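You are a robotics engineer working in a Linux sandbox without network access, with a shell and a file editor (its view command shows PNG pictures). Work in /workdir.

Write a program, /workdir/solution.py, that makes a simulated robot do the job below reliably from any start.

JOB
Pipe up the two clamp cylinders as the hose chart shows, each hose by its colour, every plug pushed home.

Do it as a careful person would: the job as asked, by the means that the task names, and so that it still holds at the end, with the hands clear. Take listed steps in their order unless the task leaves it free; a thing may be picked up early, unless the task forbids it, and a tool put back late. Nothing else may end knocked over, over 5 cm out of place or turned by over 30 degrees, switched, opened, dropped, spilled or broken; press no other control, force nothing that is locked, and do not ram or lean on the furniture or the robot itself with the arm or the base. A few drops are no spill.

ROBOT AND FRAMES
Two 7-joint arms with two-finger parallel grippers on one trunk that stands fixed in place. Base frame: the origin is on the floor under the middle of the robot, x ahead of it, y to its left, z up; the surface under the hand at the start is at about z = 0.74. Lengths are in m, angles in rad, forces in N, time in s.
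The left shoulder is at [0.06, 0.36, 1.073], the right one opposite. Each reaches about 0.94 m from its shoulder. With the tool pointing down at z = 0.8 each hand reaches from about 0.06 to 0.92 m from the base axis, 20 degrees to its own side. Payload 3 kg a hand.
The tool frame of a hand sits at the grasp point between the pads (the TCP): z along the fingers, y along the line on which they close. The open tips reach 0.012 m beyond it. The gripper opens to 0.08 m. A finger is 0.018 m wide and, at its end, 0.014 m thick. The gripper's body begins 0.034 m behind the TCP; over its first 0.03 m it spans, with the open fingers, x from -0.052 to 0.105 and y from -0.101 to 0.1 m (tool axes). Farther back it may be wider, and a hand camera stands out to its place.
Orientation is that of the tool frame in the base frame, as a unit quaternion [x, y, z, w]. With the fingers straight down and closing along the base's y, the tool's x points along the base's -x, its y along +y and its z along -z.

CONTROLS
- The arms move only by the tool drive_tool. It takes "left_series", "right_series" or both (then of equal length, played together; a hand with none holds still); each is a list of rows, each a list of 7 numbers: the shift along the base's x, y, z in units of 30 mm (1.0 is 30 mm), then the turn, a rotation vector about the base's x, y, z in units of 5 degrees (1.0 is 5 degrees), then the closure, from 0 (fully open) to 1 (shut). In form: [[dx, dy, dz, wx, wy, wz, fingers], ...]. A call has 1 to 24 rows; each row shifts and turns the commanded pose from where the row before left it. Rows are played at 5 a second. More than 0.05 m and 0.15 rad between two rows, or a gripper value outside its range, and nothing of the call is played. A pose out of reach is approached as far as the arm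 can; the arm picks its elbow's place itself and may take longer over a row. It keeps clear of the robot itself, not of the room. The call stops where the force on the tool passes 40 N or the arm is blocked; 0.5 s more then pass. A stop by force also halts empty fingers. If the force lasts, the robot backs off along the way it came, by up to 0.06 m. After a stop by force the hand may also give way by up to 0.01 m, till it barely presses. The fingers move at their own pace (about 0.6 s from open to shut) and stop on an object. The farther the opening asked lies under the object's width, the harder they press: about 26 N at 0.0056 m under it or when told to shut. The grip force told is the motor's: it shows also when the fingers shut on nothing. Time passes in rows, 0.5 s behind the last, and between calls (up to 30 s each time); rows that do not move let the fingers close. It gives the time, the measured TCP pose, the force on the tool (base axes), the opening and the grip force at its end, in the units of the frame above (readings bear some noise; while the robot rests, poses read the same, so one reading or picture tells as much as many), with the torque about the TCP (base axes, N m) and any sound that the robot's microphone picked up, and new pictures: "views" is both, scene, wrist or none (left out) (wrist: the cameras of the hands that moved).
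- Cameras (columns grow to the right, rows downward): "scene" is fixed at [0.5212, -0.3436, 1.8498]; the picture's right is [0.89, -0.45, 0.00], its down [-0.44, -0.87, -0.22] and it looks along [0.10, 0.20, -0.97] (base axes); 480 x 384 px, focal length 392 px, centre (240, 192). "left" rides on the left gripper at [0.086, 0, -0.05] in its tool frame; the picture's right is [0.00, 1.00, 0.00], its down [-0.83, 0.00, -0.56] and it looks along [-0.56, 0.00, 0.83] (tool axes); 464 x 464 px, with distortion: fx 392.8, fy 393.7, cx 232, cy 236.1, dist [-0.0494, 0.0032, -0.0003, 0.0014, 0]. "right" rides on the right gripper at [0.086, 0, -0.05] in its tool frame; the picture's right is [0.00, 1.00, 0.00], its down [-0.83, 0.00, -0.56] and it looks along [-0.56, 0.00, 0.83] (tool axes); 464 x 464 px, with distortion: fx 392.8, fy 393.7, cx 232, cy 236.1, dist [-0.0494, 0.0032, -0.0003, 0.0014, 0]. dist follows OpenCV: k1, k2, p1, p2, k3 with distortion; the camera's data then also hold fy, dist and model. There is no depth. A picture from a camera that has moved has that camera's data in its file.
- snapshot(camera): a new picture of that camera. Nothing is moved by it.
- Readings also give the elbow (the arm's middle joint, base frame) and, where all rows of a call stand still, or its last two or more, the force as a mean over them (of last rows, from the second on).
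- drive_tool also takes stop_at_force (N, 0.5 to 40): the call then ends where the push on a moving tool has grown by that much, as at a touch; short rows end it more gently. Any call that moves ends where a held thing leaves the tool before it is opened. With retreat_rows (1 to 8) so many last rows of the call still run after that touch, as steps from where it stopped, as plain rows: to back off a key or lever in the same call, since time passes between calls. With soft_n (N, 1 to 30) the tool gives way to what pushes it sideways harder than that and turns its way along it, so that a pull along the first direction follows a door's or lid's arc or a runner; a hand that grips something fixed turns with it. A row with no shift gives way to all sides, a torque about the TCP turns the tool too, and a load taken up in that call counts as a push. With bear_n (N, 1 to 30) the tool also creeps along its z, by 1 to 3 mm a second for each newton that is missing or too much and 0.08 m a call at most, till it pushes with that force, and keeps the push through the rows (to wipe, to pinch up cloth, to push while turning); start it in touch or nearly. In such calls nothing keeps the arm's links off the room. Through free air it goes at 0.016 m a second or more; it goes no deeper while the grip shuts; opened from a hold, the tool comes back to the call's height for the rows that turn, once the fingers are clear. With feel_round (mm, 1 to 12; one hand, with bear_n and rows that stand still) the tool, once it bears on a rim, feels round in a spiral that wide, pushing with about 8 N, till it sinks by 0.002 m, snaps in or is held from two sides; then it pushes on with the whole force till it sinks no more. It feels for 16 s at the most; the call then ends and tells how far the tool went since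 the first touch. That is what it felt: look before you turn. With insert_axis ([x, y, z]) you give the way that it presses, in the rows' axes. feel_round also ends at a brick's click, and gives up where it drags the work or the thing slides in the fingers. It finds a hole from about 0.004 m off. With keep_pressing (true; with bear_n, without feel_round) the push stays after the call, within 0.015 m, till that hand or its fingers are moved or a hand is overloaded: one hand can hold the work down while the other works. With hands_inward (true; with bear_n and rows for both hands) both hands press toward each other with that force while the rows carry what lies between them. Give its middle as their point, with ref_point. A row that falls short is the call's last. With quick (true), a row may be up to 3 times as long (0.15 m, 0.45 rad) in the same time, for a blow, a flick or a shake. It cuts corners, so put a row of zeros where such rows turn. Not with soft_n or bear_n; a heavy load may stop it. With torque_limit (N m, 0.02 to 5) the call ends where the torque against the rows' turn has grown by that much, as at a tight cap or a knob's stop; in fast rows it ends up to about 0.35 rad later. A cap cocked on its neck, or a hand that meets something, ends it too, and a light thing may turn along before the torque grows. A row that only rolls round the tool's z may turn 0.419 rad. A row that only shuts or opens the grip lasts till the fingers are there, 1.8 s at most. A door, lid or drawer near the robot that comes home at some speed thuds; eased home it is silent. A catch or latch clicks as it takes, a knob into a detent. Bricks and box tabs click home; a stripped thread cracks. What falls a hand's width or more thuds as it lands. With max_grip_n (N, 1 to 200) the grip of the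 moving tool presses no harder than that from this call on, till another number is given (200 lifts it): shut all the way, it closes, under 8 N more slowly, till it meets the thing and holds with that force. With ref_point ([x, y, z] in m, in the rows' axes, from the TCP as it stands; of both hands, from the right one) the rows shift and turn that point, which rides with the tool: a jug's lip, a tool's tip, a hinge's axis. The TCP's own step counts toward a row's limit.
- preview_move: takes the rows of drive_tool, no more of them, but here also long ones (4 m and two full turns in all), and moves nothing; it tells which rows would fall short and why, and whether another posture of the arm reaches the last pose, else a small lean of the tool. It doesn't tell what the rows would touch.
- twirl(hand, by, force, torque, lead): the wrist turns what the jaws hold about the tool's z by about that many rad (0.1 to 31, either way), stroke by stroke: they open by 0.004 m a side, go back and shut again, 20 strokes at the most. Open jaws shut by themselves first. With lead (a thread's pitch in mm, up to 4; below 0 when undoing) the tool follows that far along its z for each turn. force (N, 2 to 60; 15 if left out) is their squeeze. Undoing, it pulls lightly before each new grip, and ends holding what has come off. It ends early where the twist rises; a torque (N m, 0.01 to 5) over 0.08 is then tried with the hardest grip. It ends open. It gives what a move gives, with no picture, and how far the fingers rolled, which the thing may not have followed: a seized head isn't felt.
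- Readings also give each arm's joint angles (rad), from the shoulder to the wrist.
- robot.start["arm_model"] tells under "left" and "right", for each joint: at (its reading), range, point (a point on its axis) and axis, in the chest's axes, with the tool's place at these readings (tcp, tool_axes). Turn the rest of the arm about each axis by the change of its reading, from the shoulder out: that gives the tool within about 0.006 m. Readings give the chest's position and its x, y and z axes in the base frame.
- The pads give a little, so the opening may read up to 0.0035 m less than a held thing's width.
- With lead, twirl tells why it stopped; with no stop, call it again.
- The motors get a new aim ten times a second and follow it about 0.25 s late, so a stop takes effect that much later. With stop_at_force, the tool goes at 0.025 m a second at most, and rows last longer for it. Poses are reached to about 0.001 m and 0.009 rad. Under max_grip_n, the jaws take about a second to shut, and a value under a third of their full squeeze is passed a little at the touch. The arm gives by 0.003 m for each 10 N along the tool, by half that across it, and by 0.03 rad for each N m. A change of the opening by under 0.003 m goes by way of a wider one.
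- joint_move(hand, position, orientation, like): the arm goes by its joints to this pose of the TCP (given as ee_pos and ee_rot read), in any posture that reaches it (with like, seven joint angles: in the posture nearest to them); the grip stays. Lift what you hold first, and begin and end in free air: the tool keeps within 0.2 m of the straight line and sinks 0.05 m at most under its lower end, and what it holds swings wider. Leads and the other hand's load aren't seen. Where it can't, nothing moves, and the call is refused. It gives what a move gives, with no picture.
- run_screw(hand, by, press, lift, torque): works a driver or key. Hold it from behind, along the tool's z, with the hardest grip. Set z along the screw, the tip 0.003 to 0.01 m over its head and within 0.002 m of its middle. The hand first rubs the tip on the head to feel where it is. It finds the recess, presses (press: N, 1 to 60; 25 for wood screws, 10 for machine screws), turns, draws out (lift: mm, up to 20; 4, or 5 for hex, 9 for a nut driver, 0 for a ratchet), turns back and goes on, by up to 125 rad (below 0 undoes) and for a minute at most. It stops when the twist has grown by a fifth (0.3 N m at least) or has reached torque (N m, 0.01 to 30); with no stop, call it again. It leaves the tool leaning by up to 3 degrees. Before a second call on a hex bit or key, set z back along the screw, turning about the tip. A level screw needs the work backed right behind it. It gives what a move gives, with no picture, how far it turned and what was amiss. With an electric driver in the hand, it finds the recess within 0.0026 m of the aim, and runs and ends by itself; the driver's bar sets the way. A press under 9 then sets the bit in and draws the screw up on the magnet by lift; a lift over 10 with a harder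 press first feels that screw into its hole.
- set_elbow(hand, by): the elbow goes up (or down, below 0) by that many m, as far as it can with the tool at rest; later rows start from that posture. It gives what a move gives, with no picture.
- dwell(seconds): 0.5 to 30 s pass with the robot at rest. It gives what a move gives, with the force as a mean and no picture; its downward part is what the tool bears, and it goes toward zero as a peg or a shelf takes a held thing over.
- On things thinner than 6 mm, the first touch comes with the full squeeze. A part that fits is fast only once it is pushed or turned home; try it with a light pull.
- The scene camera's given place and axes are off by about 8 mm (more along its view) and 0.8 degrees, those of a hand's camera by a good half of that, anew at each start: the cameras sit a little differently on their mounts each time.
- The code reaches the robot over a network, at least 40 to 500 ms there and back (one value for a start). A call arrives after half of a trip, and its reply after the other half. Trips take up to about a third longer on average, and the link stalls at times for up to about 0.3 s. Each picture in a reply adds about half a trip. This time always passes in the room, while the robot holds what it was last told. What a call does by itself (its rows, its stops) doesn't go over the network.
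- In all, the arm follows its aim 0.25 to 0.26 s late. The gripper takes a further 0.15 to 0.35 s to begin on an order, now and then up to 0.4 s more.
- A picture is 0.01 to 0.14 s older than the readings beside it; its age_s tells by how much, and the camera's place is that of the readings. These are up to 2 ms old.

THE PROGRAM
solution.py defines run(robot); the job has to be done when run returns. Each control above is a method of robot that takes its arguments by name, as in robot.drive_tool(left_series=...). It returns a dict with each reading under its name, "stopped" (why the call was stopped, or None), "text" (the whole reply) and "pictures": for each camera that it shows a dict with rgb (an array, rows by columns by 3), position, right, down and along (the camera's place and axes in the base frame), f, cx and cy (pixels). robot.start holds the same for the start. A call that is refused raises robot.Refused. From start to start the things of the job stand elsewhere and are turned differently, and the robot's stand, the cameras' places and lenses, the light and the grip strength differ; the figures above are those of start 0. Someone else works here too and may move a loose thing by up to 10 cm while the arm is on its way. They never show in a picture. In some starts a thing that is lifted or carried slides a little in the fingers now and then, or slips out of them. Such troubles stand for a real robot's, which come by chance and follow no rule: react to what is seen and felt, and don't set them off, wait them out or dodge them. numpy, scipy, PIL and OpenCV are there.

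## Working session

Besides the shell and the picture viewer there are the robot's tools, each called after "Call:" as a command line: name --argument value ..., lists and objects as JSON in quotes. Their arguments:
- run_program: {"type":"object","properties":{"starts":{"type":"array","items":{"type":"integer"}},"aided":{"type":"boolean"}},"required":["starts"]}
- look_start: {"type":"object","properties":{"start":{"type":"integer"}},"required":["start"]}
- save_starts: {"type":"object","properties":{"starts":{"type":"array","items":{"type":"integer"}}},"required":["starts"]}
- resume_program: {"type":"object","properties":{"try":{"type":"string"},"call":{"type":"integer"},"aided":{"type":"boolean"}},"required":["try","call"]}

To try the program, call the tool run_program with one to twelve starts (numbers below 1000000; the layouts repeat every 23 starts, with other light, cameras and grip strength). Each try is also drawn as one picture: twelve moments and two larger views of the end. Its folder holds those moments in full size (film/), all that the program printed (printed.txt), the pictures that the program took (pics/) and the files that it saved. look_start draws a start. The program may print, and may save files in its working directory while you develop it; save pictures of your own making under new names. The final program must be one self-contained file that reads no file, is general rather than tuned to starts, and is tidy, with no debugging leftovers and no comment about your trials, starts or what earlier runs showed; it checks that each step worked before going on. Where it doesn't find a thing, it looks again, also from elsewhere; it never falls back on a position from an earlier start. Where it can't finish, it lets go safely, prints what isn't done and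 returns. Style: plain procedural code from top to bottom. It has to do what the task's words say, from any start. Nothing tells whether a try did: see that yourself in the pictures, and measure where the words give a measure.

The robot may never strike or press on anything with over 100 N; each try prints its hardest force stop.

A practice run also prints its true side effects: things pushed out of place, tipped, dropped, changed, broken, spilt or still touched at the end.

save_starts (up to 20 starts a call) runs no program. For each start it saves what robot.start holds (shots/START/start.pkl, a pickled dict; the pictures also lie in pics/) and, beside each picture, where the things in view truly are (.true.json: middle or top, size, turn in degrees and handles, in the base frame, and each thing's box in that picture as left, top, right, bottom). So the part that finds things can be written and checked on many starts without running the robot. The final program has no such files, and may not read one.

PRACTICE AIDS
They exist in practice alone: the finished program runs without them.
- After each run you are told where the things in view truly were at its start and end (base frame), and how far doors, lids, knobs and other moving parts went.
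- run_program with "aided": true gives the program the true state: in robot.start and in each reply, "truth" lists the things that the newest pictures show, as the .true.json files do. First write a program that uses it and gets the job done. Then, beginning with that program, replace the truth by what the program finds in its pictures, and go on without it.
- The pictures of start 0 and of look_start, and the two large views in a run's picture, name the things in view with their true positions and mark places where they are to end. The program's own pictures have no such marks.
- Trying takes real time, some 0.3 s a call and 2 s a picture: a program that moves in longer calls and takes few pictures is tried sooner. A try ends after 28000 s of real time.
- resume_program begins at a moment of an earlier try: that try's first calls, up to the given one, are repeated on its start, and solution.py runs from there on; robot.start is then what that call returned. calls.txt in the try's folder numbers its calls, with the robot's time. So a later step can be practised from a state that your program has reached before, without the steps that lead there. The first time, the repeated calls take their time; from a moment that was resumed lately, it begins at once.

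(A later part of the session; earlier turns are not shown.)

View /workdir/v/b.png

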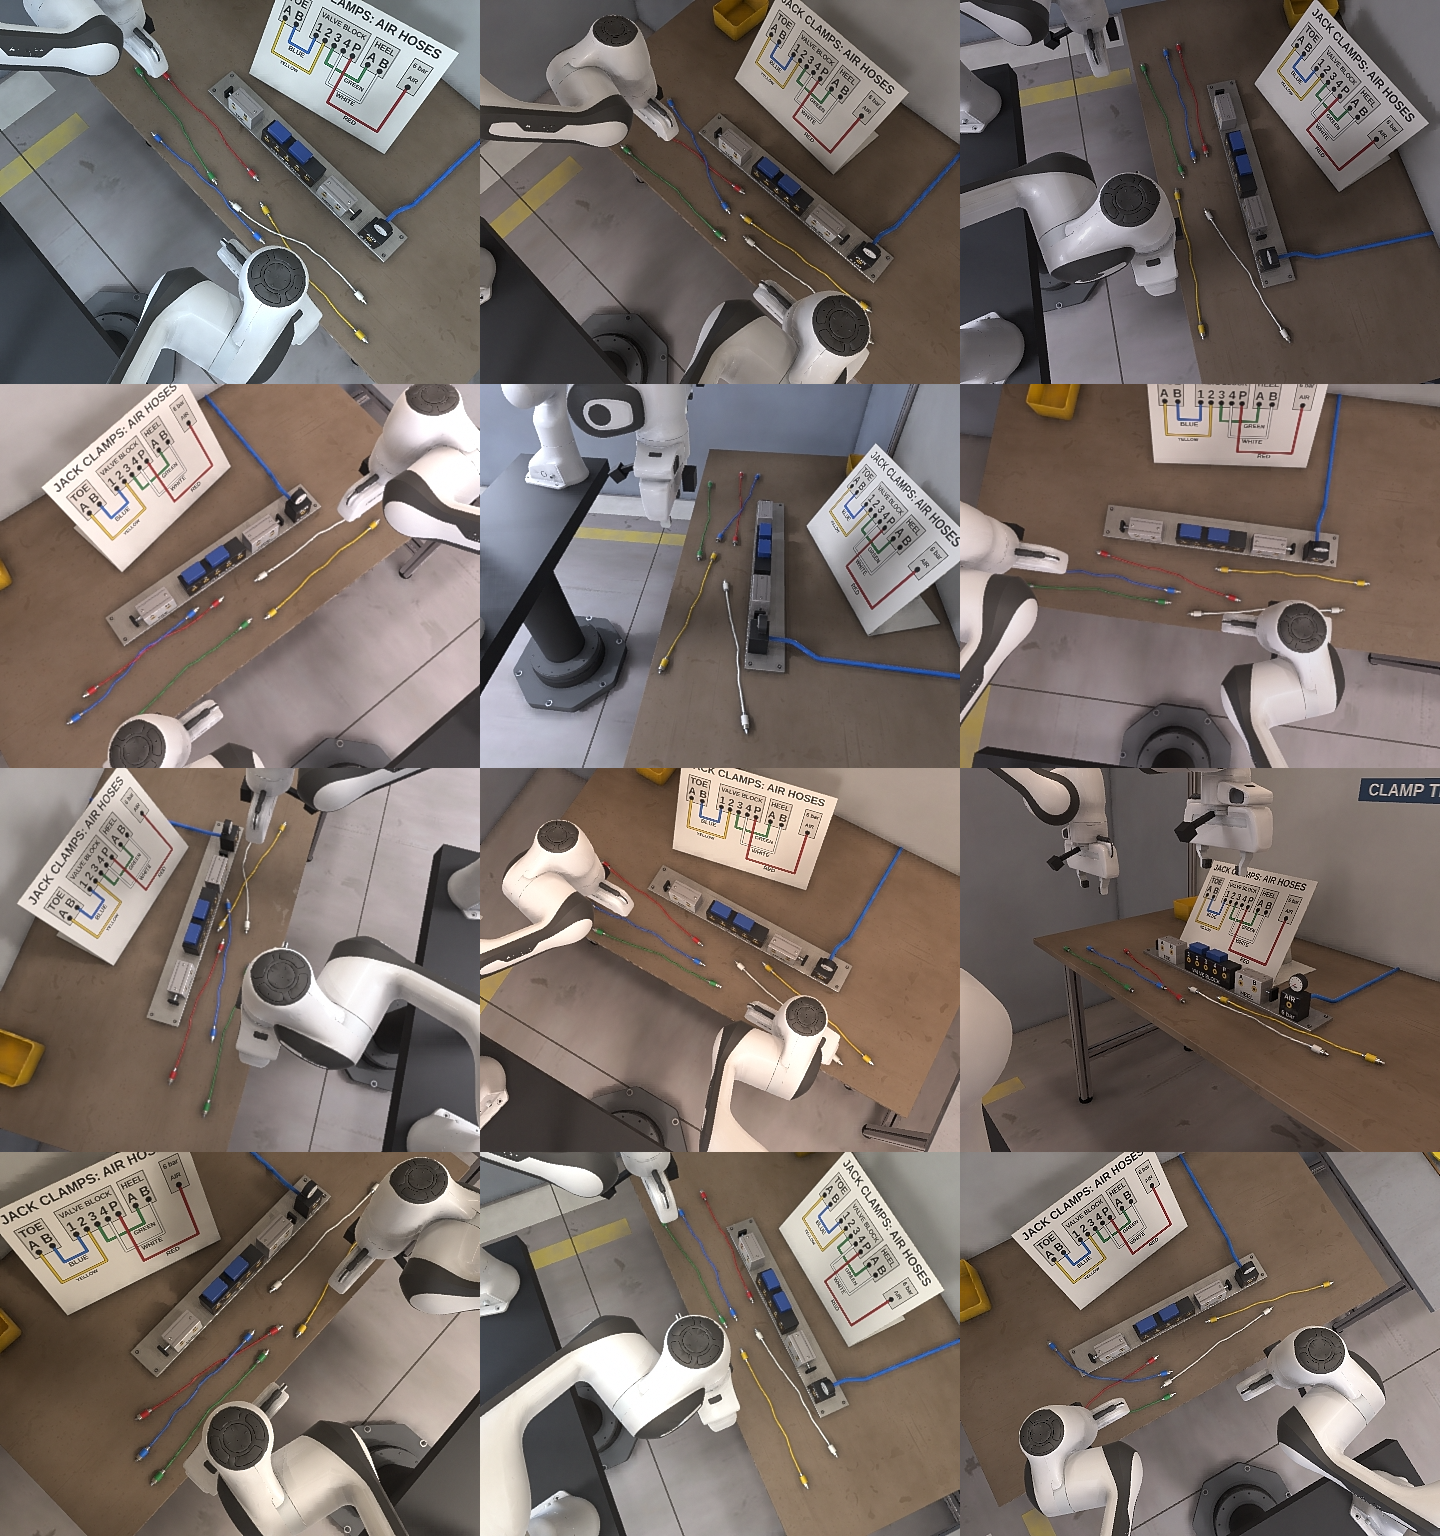

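View /workdir/v/a.png

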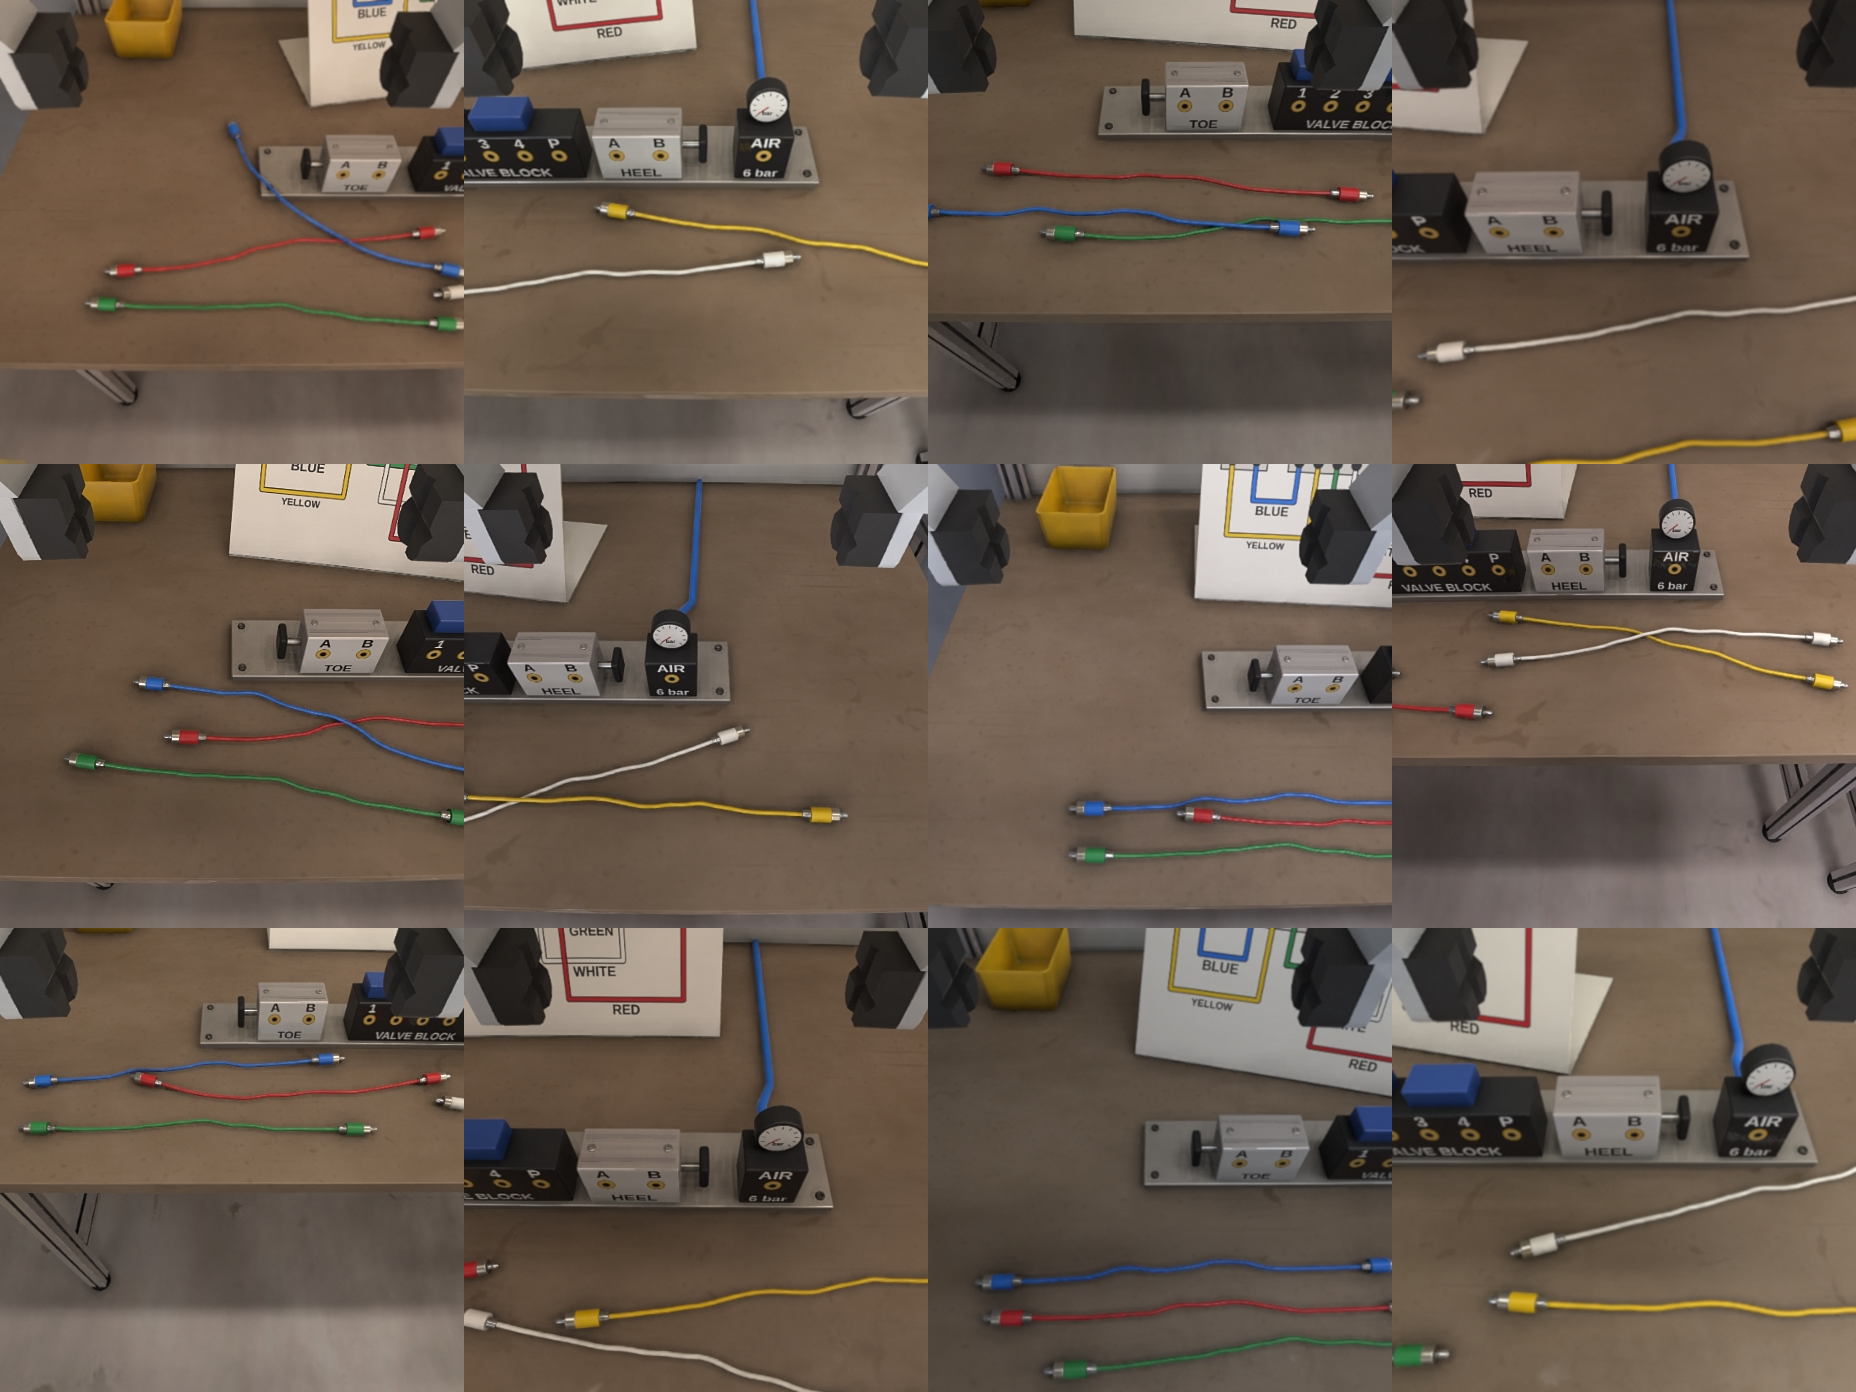

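```bash
cd /workdir; python3 -c "
import json,pickle,numpy as np
for s in range(23):
    T={}
    for c in ['scene','left','right']:
        for t in json.load(open(f'shots/{s}/pics/000_{c}.true.json'))['things']:
            T[(t['name'],tuple(t['centre']))]=t
    o=[]
    for k,t in sorted(T.items()):
        if 'plug' in k[0]: o.append('%s%.2f,%.2f,%d'%(k[0][0],t['centre'][0],t['centre'][1],t['yaw']))
        elif 'hose' not in k[0]: o.append(k[0])
    z=sorted(t['centre'][2] for k,t in T.items() if 'plug' in k[0])
    print(s,z[0],z[-1],' '.join(o))
for s in [0,23,46,1,24]:
    d=pickle.load(open(f'shots/{s}/start.pkl','rb'))
    print(s,d['left_ee_pos'],d['right_ee_pos'],d['chest position'],d['pictures']['left']['f'],d['pictures']['left']['cx'],d['pictures']['left']['cy'],d['pictures']['left']['dist'],d['pictures']['left']['position']-np.array(d['left_ee_pos']),d['pictures']['left']['along'])
"
python3 -c "
from PIL import Image
a=Image.open('/workdir/shots/5/pics/000_right.png').rotate(180).crop((0,130,464,430)).resize((1392,900),Image.LANCZOS).save('/workdir/v/a.png')"
```

```text
0 0.747 0.747 b0.65,-0.01,165 b0.89,0.24,-76 g0.59,0.02,176 g0.61,0.39,-4 r0.66,0.37,4 r0.71,0.01,-173 w0.63,0.00,7 w0.67,-0.36,-173 y0.65,-0.57,169 y0.73,-0.20,-11
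1 0.747 0.747 b0.63,0.16,177 b0.66,0.53,-2 g0.63,0.38,-5 g0.64,0.01,-178 r0.67,0.09,174 r0.71,0.46,-6 w0.68,-0.02,7 w0.73,-0.39,-173 y0.58,0.04,7 y0.62,-0.32,-173
2 0.747 0.747 b0.64,0.00,166 b0.75,0.35,-8 g0.60,0.04,171 g0.66,0.41,-9 r0.69,0.31,-1 r0.70,-0.06,178 w0.59,-0.02,20 w0.72,-0.37,-160 y0.63,-0.46,178 y0.65,-0.09,-2
3 0.747 0.747 b0.64,0.39,1 b0.65,0.02,-179 g0.59,0.01,179 g0.59,0.38,-1 r0.60,-0.09,174 r0.63,0.28,-6 w0.66,-0.11,7 w0.69,-0.47,171 y0.63,-0.46,166 y0.73,-0.10,-8
4 0.747 0.747 b0.69,0.56,6 b0.73,0.19,-174 g0.62,0.17,180 g0.62,0.54,-2 r0.70,0.42,-19 r0.70,0.06,-169 w0.66,0.05,-10 y0.66,-0.04,6
5 0.747 0.747 b0.66,0.45,2 b0.67,0.07,-178 g0.58,0.37,3 g0.60,-0.00,-177 r0.62,0.43,1 r0.63,0.06,-179 w0.68,-0.07,17 y0.64,-0.07,-3
6 0.747 0.747 b0.66,0.03,174 b0.74,0.39,-5 g0.62,0.05,176 g0.64,0.42,-4 r0.69,0.34,5 r0.72,-0.03,172 w0.68,-0.13,11 w0.75,-0.50,-169 y0.59,-0.11,6 y0.63,-0.48,-174
7 0.747 0.747 b0.65,0.03,177 b0.67,0.40,-3 g0.59,0.36,2 g0.60,-0.01,-178 r0.70,0.38,2 r0.72,0.01,-178 w0.69,-0.09,5 w0.72,-0.46,-175 y0.58,-0.46,175 y0.62,-0.10,-5
8 0.747 0.747 b0.68,0.10,170 b0.77,0.45,-12 g0.58,0.36,7 g0.63,-0.01,-173 r0.70,0.03,176 r0.73,0.40,-10 w0.68,-0.13,0 w0.80,-0.48,-154 y0.70,-0.46,-178 y0.74,-0.09,-21
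9 0.747 0.757 b0.56,0.13,102 b0.79,0.38,-22 g0.58,0.10,162 g0.70,0.45,-19 r0.66,-0.03,-176 r0.83,0.24,-76 w0.60,-0.01,15 w0.70,-0.37,-165 y0.71,-0.45,180 y0.72,-0.08,0
10 0.747 0.747 b0.65,0.51,-4 b0.65,0.14,-180 g0.61,0.20,169 g0.69,0.56,-12 r0.73,0.11,174 r0.77,0.48,-6 w0.61,0.08,20 w0.74,-0.27,-157 y0.72,-0.06,-6
11 0.747 0.747 b0.65,0.12,137 b0.78,0.44,-7 g0.61,0.07,178 g0.62,0.44,-9 r0.64,0.37,7 r0.69,0.00,-168 w0.62,-0.03,4 w0.64,-0.40,-176 y0.57,-0.09,2 y0.59,-0.46,-178
12 0.747 0.747 b0.57,0.25,2 b0.58,-0.12,-178 g0.60,0.07,171 g0.66,0.43,-9 r0.69,0.00,176 r0.71,0.37,-4 w0.60,-0.03,6 w0.66,-0.39,176 y0.60,-0.45,-179 y0.65,-0.08,-13
13 0.747 0.747 b0.65,-0.01,166 b0.78,0.34,-19 g0.58,0.32,0 g0.58,-0.05,-180 r0.68,0.37,4 r0.71,0.00,-175 w0.62,-0.12,3 w0.64,-0.48,-177 y0.66,-0.07,5 y0.70,-0.44,-175
14 0.747 0.747 b0.66,0.41,1 b0.67,0.04,-179 g0.58,0.37,6 g0.62,0.00,-174 r0.70,0.05,180 r0.71,0.42,0 w0.67,-0.14,18 w0.78,-0.49,-162 y0.58,-0.44,177 y0.59,-0.07,-2
15 0.747 0.747 b0.69,0.44,-2 b0.73,0.08,-175 g0.60,0.36,4 g0.63,-0.01,-176 r0.71,0.01,-176 r0.72,0.38,0 w0.69,-0.49,179 w0.70,-0.12,-1 y0.61,-0.08,4 y0.64,-0.45,-176
16 0.747 0.747 b0.66,0.06,165 b0.76,0.42,-15 g0.59,0.35,3 g0.61,-0.02,-177 r0.69,0.43,1 r0.70,0.06,179 w0.69,-0.13,12 w0.77,-0.49,-168 y0.58,-0.38,169 y0.65,-0.02,-11
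17 0.747 0.747 b0.64,0.05,178 b0.65,0.42,-2 g0.60,0.44,1 g0.61,0.07,-179 r0.64,-0.11,169 r0.71,0.25,-11 w0.59,-0.02,9 w0.65,-0.38,-171 y0.71,-0.07,2 y0.73,-0.44,-178
18 0.747 0.747 b0.67,0.25,8 b0.73,-0.11,-157 g0.63,0.06,180 g0.63,0.43,0 r0.72,0.01,178 r0.73,0.38,-3 w0.66,-0.06,12 w0.71,-0.42,162 y0.65,-0.41,168 y0.73,-0.05,-12
19 0.747 0.747 b0.64,0.39,1 b0.64,0.01,-179 g0.58,0.31,5 g0.61,-0.06,-175 r0.69,0.05,169 r0.77,0.41,-11 w0.59,-0.45,165 w0.69,-0.09,-15 y0.64,-0.52,166 y0.73,-0.16,-14
20 0.747 0.747 b0.64,0.44,1 b0.65,0.07,-179 g0.58,0.11,179 g0.58,0.48,-1 r0.65,-0.02,168 r0.72,0.34,-12 w0.70,-0.00,2 w0.72,-0.37,-178 y0.72,-0.09,7 y0.77,-0.46,-172
21 0.747 0.747 b0.66,0.41,1 b0.67,0.04,-177 g0.60,0.42,2 g0.61,0.05,-178 r0.63,-0.02,165 r0.72,0.34,-14 w0.69,-0.47,178 w0.70,-0.10,-2 y0.59,-0.06,9
22 0.747 0.747 b0.65,0.36,2 b0.67,-0.01,-178 g0.59,0.35,6 g0.63,-0.01,-174 r0.73,0.03,179 r0.74,0.40,-1 w0.71,-0.09,7 w0.75,-0.46,-173 y0.64,-0.13,1 y0.65,-0.50,-179
0 [0.5325, 0.245, 1.0904] [0.5626, -0.2872, 1.026] [0.0001, -0.0002, 1.0731] 392.8 232.0 236.1 [-0.0494  0.0032 -0.0003  0.0014  0.    ] [-8.68e-02 -1.00e-04  5.00e-02] [ 0.5622 -0.001  -0.8271]
23 [0.5966, 0.1925, 0.9913] [0.4979, -0.2227, 1.0655] [0.0001, 0.0001, 1.073] 392.8 232.0 236.1 [-0.0494  0.0032 -0.0003  0.0014  0.    ] [-0.0865 -0.0005  0.0499] [ 5.624e-01 -5.000e-04 -8.269e-01]
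46 [0.63, 0.2883, 1.0191] [0.5506, -0.229, 1.0914] [-0.0, -0.0003, 1.0731] 392.8 232.0 236.1 [-0.0494  0.0032 -0.0003  0.0014  0.    ] [-0.086   0.0003  0.0499] [ 5.613e-01 -5.000e-04 -8.276e-01]
1 [0.5089, 0.2877, 1.0098] [0.6746, -0.1621, 1.0047] [0.0, 0.0002, 1.0731] 392.8 232.0 236.1 [-0.0494  0.0032 -0.0003  0.0014  0.    ] [-0.0866  0.0003  0.0498] [ 5.612e-01  6.000e-04 -8.277e-01]
24 [0.5387, 0.2757, 1.0235] [0.6351, -0.1095, 1.0441] [-0.0002, 0.0, 1.0731] 392.8 232.0 236.1 [-0.0494  0.0032 -0.0003  0.0014  0.    ] [-8.62e-02  1.00e-04  4.98e-02] [ 0.5631  0.0015 -0.8264]
```

View /workdir/v/a.png

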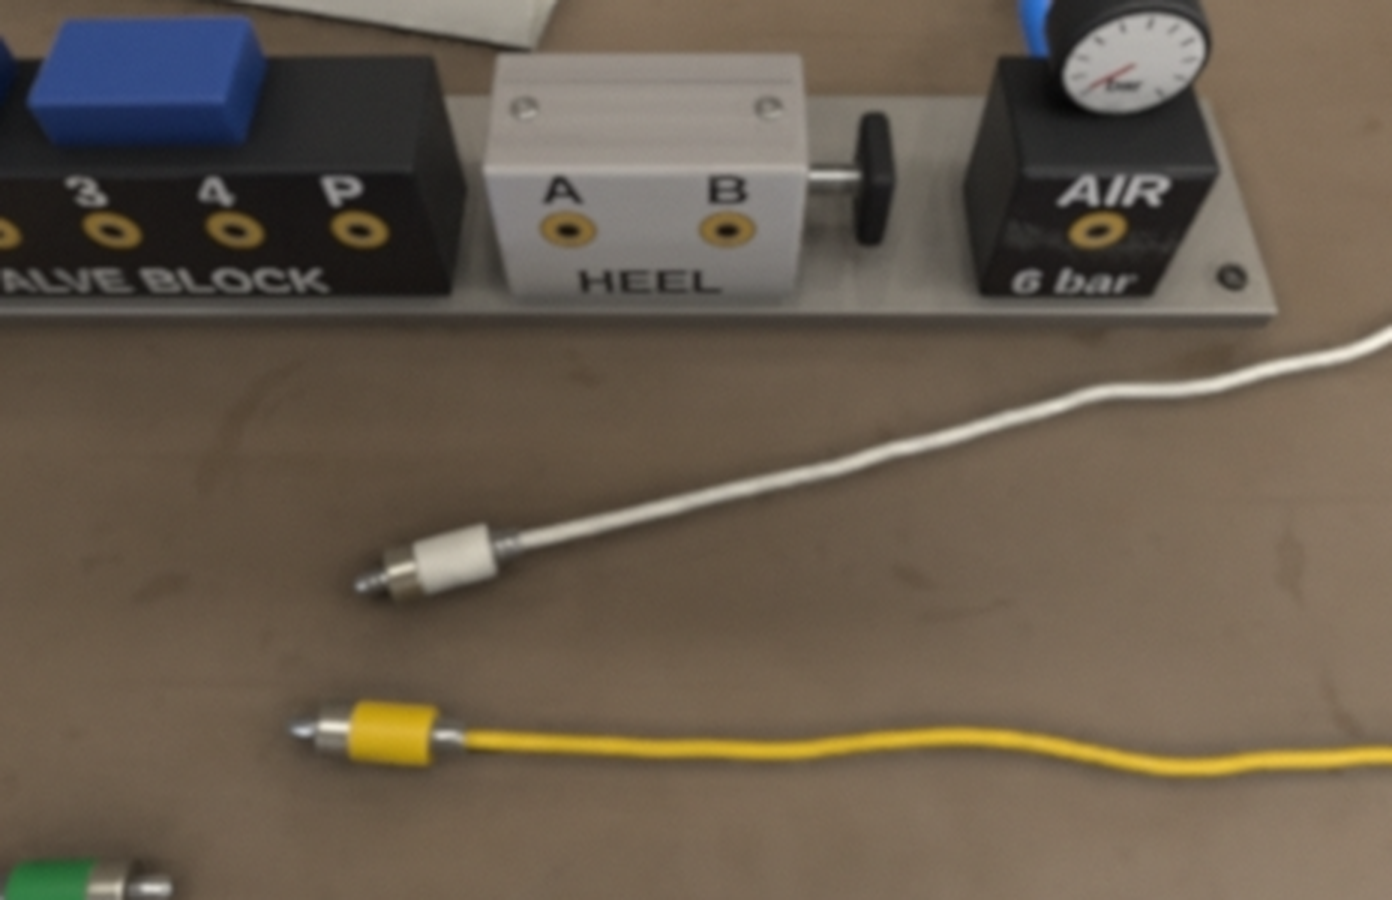

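```bash
cd /workdir; python3 -c "
from PIL import Image
W=Image.new('RGB',(1500,600))
W.paste(Image.open('shots/20/pics/000_scene.png').crop((190,0,340,150)).resize((600,600),Image.LANCZOS),(0,0))
W.paste(Image.open('shots/16/pics/000_scene.png').crop((110,0,235,160)).resize((470,600),Image.LANCZOS),(600,0))
W.paste(Image.open('shots/5/pics/000_scene.png').crop((215,0,345,180)).resize((430,600),Image.LANCZOS),(1070,0))
W.save('v/a.png')"
```

```text
(no output)
```

View /workdir/v/a.png

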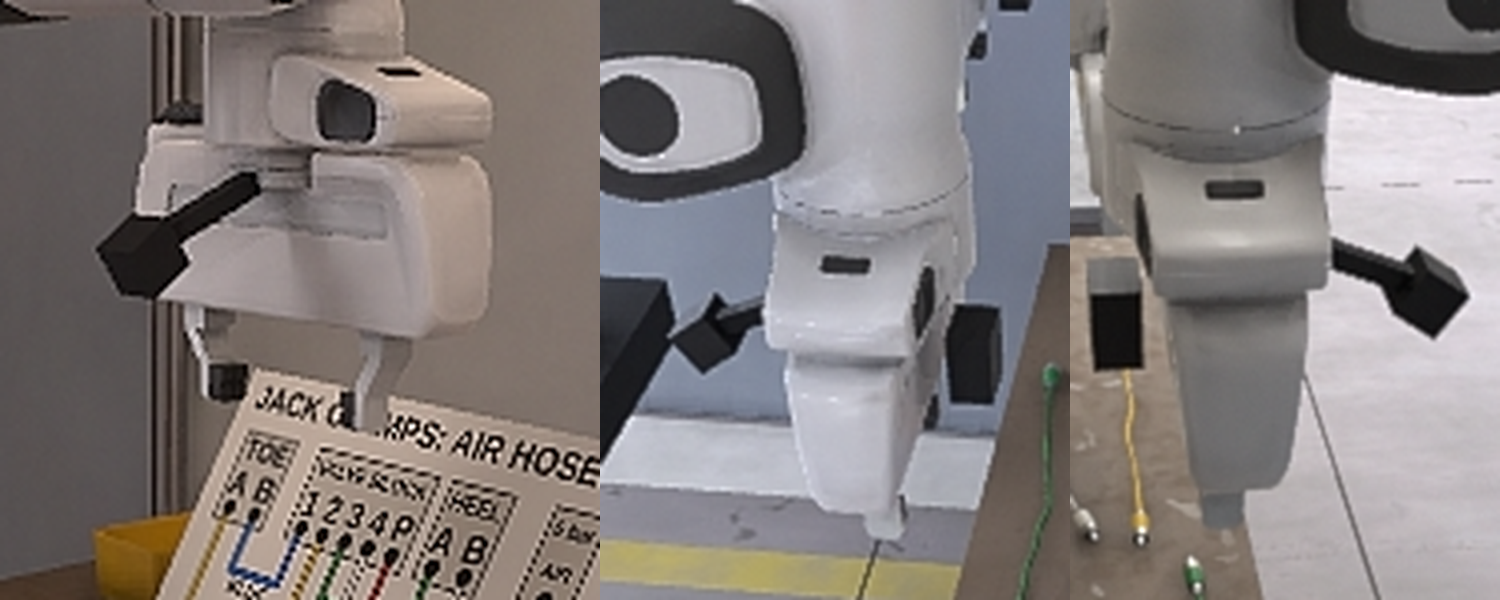

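```bash
mkdir -p /workdir/dev; cd /workdir/dev; cat > base.py <<'EOF'
import numpy as np, pickle, time
from scipy.spatial.transform import Rotation as Rot

DOWN = Rot.from_quat([0, 1, 0, 0])
S = {}
LOG = []

def note(r):
    S['r'] = r
    return r

def pose(h):
    r = S['r']
    return np.array(r[h + '_ee_pos']), Rot.from_quat(r[h + '_ee_rot'])

def orient(yaw=0, pitch=0, roll=0):
    # pitch>0: fingers point toward the heading
    return Rot.from_euler('z', yaw, degrees=True) * Rot.from_euler('x', roll, degrees=True) * Rot.from_euler('y', -pitch, degrees=True) * DOWN

def rows_to(p0, R0, p, R, g, step=0.04, turn=0.14, n=None):
    d = np.array(p) - p0
    w = (R * R0.inv()).as_rotvec()
    n = n or max(1, int(np.ceil(max(np.linalg.norm(d) / step, np.linalg.norm(w) / turn))))
    return [list(d / n / 0.03) + list(np.degrees(w) / n / 5) + [g] for _ in range(n)]

def go(robot, h, p, R=None, g=None, step=0.04, turn=0.14, **kw):
    p0, R0 = pose(h)
    if R is None: R = R0
    if g is not None: S['g' + h] = g
    rows = rows_to(p0, R0, p, R, S.get('g' + h, 0), step, turn)
    while rows:
        r = note(robot.drive_tool(**{h + '_series': rows[:24]}, **(kw if len(rows) <= 24 else {k: v for k, v in kw.items() if k != 'views'})))
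        rows = rows[24:]
        if r['stopped']:
            print('stopped', r['stopped'])
            break
    p1, R1 = pose(h)
    print('go', h, np.round(p, 4), 'err', np.round((p1 - p) * 1000, 1), np.round(np.degrees((R1 * R.inv()).as_rotvec()), 2), 'F', r[h + '_force'], 'w', r[h + '_width'], 't', r['time'])
    keep(r, h)
    return r

def keep(r, h):
    if r.get('pictures'):
        LOG.append(dict(r))

def dump():
    pickle.dump(LOG, open('log.pkl', 'wb'))
EOF
cat > e1.py <<'EOF'
def run(robot):
    note(robot.start)
    t0 = time.time()
    go(robot, 'left', [0.5, 0.4, 1.05], orient())
    h = 'right'
    for p, R in [([0.66, -0.25, 0.95], orient()), ([0.66, -0.1, 0.95], orient()), ([0.66, 0.05, 0.95], orient()),
                 ([0.7, 0.1, 0.86], orient(0, 15)), ([0.7, -0.05, 0.86], orient(0, 15)), ([0.7, -0.2, 0.86], orient(0, 15)), ([0.7, -0.32, 0.86], orient(0, 15)),
                 ([0.68, -0.25, 0.86], orient(35, 15)), ([0.68, -0.15, 0.86], orient(-35, 15)),
                 ([0.66, -0.15, 0.83], orient(0, 35)), ([0.66, 0.0, 0.83], orient(0, 35)),
                 ([0.66, -0.15, 0.9], orient(0, 0, 25)), ([0.66, -0.15, 0.9], orient(0, 0, -25)),
                 ([0.67, -0.365, 0.9], orient(-83)), ([0.67, -0.365, 0.82], orient(-83)), ([0.67, -0.365, 0.79], orient(-83)),
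                 ]:
        r = go(robot, h, np.array(p), R, views='wrist')
    print(r['text'])
    print(r.keys())
    for g in [0.5, 0.8, 1.0]:
        go(robot, h, np.array([0.67, -0.365, 0.85]), orient(-83), g, views='wrist')
        print(robot.dwell(seconds=0.5)['right_width'])
    r = robot.snapshot(camera='right'); print(r['text']); keep(r, h)
    print(time.time() - t0)
    dump()
EOF
cat base.py e1.py > ../solution.py
```

```text
(no output)
```

Call:
run_program --starts '[0]' --aided true

```text
start 0: the program ran to its end; ended at 37 s after 24 calls; force stops 0; side effects: none; picture: runs/004_start0/film.png
truly, at the start (base frame, m): blue hose middle [0.74, 0.148, 0.749]; blue plug middle [0.888, 0.245, 0.747], turned -76.0 degrees; blue plug middle [0.653, -0.008, 0.747], turned 165.0 degrees; yellow hose middle [0.693, -0.386, 0.743]; yellow plug middle [0.726, -0.204, 0.747], turned -11.0 degrees; yellow plug middle [0.652, -0.567, 0.747], turned 169.0 degrees; green hose middle [0.607, 0.201, 0.743]; green plug middle [0.614, 0.386, 0.747], turned -4.0 degrees; green plug middle [0.59, 0.017, 0.747], turned 176.0 degrees; white hose middle [0.649, -0.181, 0.743]; white plug middle [0.626, 0.003, 0.747], turned 7.0 degrees; white plug middle [0.669, -0.365, 0.747], turned -173.0 degrees; red hose middle [0.684, 0.19, 0.743]; red plug middle [0.655, 0.373, 0.747], turned 4.0 degrees; red plug middle [0.706, 0.007, 0.747], turned -173.0 degrees
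truly, at the end (base frame, m): blue hose middle [0.74, 0.148, 0.749]; blue plug middle [0.888, 0.245, 0.747], turned -76.0 degrees; blue plug middle [0.653, -0.008, 0.747], turned 165.0 degrees; yellow hose middle [0.693, -0.386, 0.743]; yellow plug middle [0.726, -0.204, 0.747], turned -11.0 degrees; yellow plug middle [0.652, -0.567, 0.747], turned 169.0 degrees; green hose middle [0.607, 0.201, 0.743]; green plug middle [0.614, 0.386, 0.747], turned -4.0 degrees; green plug middle [0.59, 0.017, 0.747], turned 176.0 degrees; white hose middle [0.649, -0.181, 0.743]; white plug middle [0.626, 0.003, 0.747], turned 7.0 degrees; white plug middle [0.669, -0.365, 0.747], turned -173.0 degrees; red hose middle [0.684, 0.19, 0.743]; red plug middle [0.655, 0.373, 0.747], turned 4.0 degrees; red plug middle [0.706, 0.007, 0.747], turned -173.0 degrees
right [ 0.68 -0.25  0.86] err [0.  1.  0.5] [-0.36  0.31 -0.05] F [0.5, 0.7, -0.4] w 0.0798 t 13.9
go right [ 0.68 -0.15  0.86] err [ 0.6  0.9 -0.5] [-0.35 -0.08 -0.04] F [0.0, 0.0, 0.6] w 0.0798 t 16.5
go right [ 0.66 -0.15  0.83] err [ 0.9 -0.4 -0.1] [ 0.11 -0.02  0.03] F [0.2, 0.8, 0.3] w 0.0798 t 18.1
go right [0.66 0.   0.83] err [-2.   0.3  0.4] [-0.15 -0.02 -0.29] F [-0.2, -0.3, 0.9] w 0.0798 t 19.6
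go right [ 0.66 -0.15  0.9 ] err [ 2.6  1.1 -0.7] [ 0.41 -0.21  0.42] F [0.7, 0.2, 0.0] w 0.0798 t 21.4
go right [ 0.66 -0.15  0.9 ] err [-1.6 -1.5  0.2] [-0.07  0.35 -0.55] F [0.4, 0.5, -0.7] w 0.0798 t 23.6
go right [ 0.67  -0.365  0.9  ] err [0.5 1.8 0.6] [-0.58  0.21 -0.03] F [0.3, 1.0, 0.0] w 0.0798 t 27.2
go right [ 0.67  -0.365  0.82 ] err [-1.2 -2.  -0.1] [-0.07 -0.25 -0.03] F [0.4, 0.9, -0.2] w 0.0798 t 29.1
go right [ 0.67  -0.365  0.79 ] err [ 0.8  0.1 -1. ] [ 0.14  0.33 -0.03] F [-1.5, -0.6, -0.7] w 0.0798 t 30.1
time: 30.1
left_ee_pos: [0.5001, 0.399, 1.0513]
left_ee_rot: [0.0, 1.0, 0.0, 0.0]
left_force: [-0.5, 0.7, -0.3]
left_ft_torque: [0.0, 0.01, 0.01]
left_width: 0.0801
left_grip_force: 0.1
left_joint angles: [-0.014, -0.297, -0.072, 2.445, -0.024, 0.991, -0.068]
left_elbow: [0.0472, 0.368, 1.4021]
right_ee_pos: [0.6708, -0.3649, 0.789]
right_ee_rot: [0.663, 0.749, -0.001, -0.003]
right_force: [-1.5, -0.6, -0.7]
right_ft_torque: [0.01, 0.01, -0.02]
right_width: 0.0798
right_grip_force: 0.1
right_joint angles: [-0.138, 0.634, 0.127, 1.96, -0.138, 0.562, 1.529]
right_elbow: [0.3113, -0.3847, 1.2746]
right joints allow a turn about the tool's z of: [1.222, -5.76]
chest position: [0.0002, -0.0003, 1.0731]
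chest axes: [[1.0, 0.0, -0.0001], [0.0, 1.0, 0.0001], [0.0001, -0.0001, 1.0]]
dict_keys(['stopped', 'text', 'time', 'left_ee_pos', 'left_ee_rot', 'left_force', 'left_ft_torque', 'left_width', 'left_grip_force', 'left_joint angles', 'left_elbow', 'right_ee_pos', 'right_ee_rot', 'right_force', 'right_ft_torque', 'right_width', 'right_grip_force', 'right_joint angles', 'right_elbow', "right joints allow a turn about the tool's z of", 'chest position', 'chest axes', 'truth', 'pictures'])
go right [ 0.67  -0.365  0.85 ] err [0.2 0.9 0.1] [-0.08 -0.09  0.13] F [-0.5, 0.1, -0.6] w 0.0398 t 31.2
0.0398
go right [ 0.67  -0.365  0.85 ] err [-0.2  0.4  0.6] [-0.08 -0.09  0.13] F [0.7, -0.1, -0.5] w 0.0161 t 33.6
0.0161
go right [ 0.67  -0.365  0.85 ] err [-0.2  0.4  0.6] [-0.08 -0.09  0.13] F [-0.3, 0.0, -0.2] w 0.0 t 36.0
0.0
taken
39.67232346534729
```

```bash
cd /workdir; ls runs/004_start0 runs/004_start0/pics | head -70 | tr '\n' ' '; head -12 runs/004_start0/printed.txt; cat > dev/mont.py <<'EOF'
import sys, pickle
from PIL import Image, ImageDraw
def mont(ims, cols, out, scale=1.0, labels=None):
    ims=[Image.fromarray(i) if not isinstance(i,Image.Image) else i for i in ims]
    w=int(max(i.width for i in ims)*scale); h=int(max(i.height for i in ims)*scale)
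    W=Image.new('RGB',(w*cols,h*((len(ims)+cols-1)//cols)))
    for k,i in enumerate(ims):
        j=i.resize((int(i.width*scale),int(i.height*scale)),Image.LANCZOS)
        if labels: ImageDraw.Draw(j).text((3,3),str(labels[k]),fill=(255,255,0))
        W.paste(j,(w*(k%cols),h*(k//cols)))
    W.save(out)
EOF
cd dev; python3 -c "
from mont import *
L=pickle.load(open('../runs/004_start0/log.pkl','rb'))
idx=[3,4,6,9,10,14,15,17,18]
mont([L[i]['pictures']['right']['rgb'][::-1,::-1] for i in idx],3,'../v/a.png',labels=idx)"
```

```text
runs/004_start0: calls.txt film film.png log.pkl pics printed.txt solution.py  runs/004_start0/pics: 000_left.json 000_left.png 000_right.json 000_right.png 000_scene.json 000_scene.png 002_right.json 002_right.png 003_right.json 003_right.png 004_right.json 004_right.png 006_right.json 006_right.png 007_right.json 007_right.png 008_right.json 008_right.png 009_right.json 009_right.png 011_right.json 011_right.png 012_right.json 012_right.png 013_right.json 013_right.png 015_right.json 015_right.png 016_right.json 016_right.png 017_right.json 017_right.png 019_right.json 019_right.png 020_right.json 020_right.png 022_right.json 022_right.png 023_right.json 023_right.png 025_right.json 025_right.png 028_right.json 028_right.png 030_right.json 030_right.png go left [0.5  0.4  1.05] err [-0.1 -1.2  1.7] [-0.11  0.   -0.11] F [0.3, -0.2, 0.8] w 0.0801 t 1.6
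go right [ 0.66 -0.25  0.95] err [ 0.5 -0.9 -0.8] [-0.11  0.11  0.  ] F [-0.7, 0.0, 0.0] w 0.0798 t 3.0
go right [ 0.66 -0.1   0.95] err [-0.2  1.6  1.8] [-0.23  0.   -0.11] F [0.5, -0.5, 0.1] w 0.0798 t 4.4
go right [0.66 0.05 0.95] err [ 0.4  0.8 -0.4] [ 0.23 -0.11 -0.23] F [-0.2, 0.0, -1.0] w 0.0798 t 5.9
go right [0.7  0.1  0.86] err [-0.1 -2.3 -1.6] [0.07 0.07 0.36] F [-0.3, 0.5, -0.6] w 0.0798 t 7.8
go right [ 0.7  -0.05  0.86] err [-3.2 -0.7  0.5] [-0.01 -0.06  0.11] F [0.0, 0.2, -1.0] w 0.0798 t 9.3
go right [ 0.7  -0.2   0.86] err [ 1.1  1.2 -0.2] [ 0.08 -0.06  0.24] F [0.1, 0.9, -1.1] w 0.0798 t 10.7
go right [ 0.7  -0.32  0.86] err [ 0.3 -1.5 -0.5] [ 0.14 -0.17 -0.21] F [0.1, 1.2, -0.5] w 0.0798 t 12.1
go right [ 0.68 -0.25  0.86] err [0.  1.  0.5] [-0.36  0.31 -0.05] F [0.5, 0.7, -0.4] w 0.0798 t 13.9
go right [ 0.68 -0.15  0.86] err [ 0.6  0.9 -0.5] [-0.35 -0.08 -0.04] F [0.0, 0.0, 0.6] w 0.0798 t 16.5
go right [ 0.66 -0.15  0.83] err [ 0.9 -0.4 -0.1] [ 0.11 -0.02  0.03] F [0.2, 0.8, 0.3] w 0.0798 t 18.1
go right [0.66 0.   0.83] err [-2.   0.3  0.4] [-0.15 -0.02 -0.29] F [-0.2, -0.3, 0.9] w 0.0798 t 19.6
```

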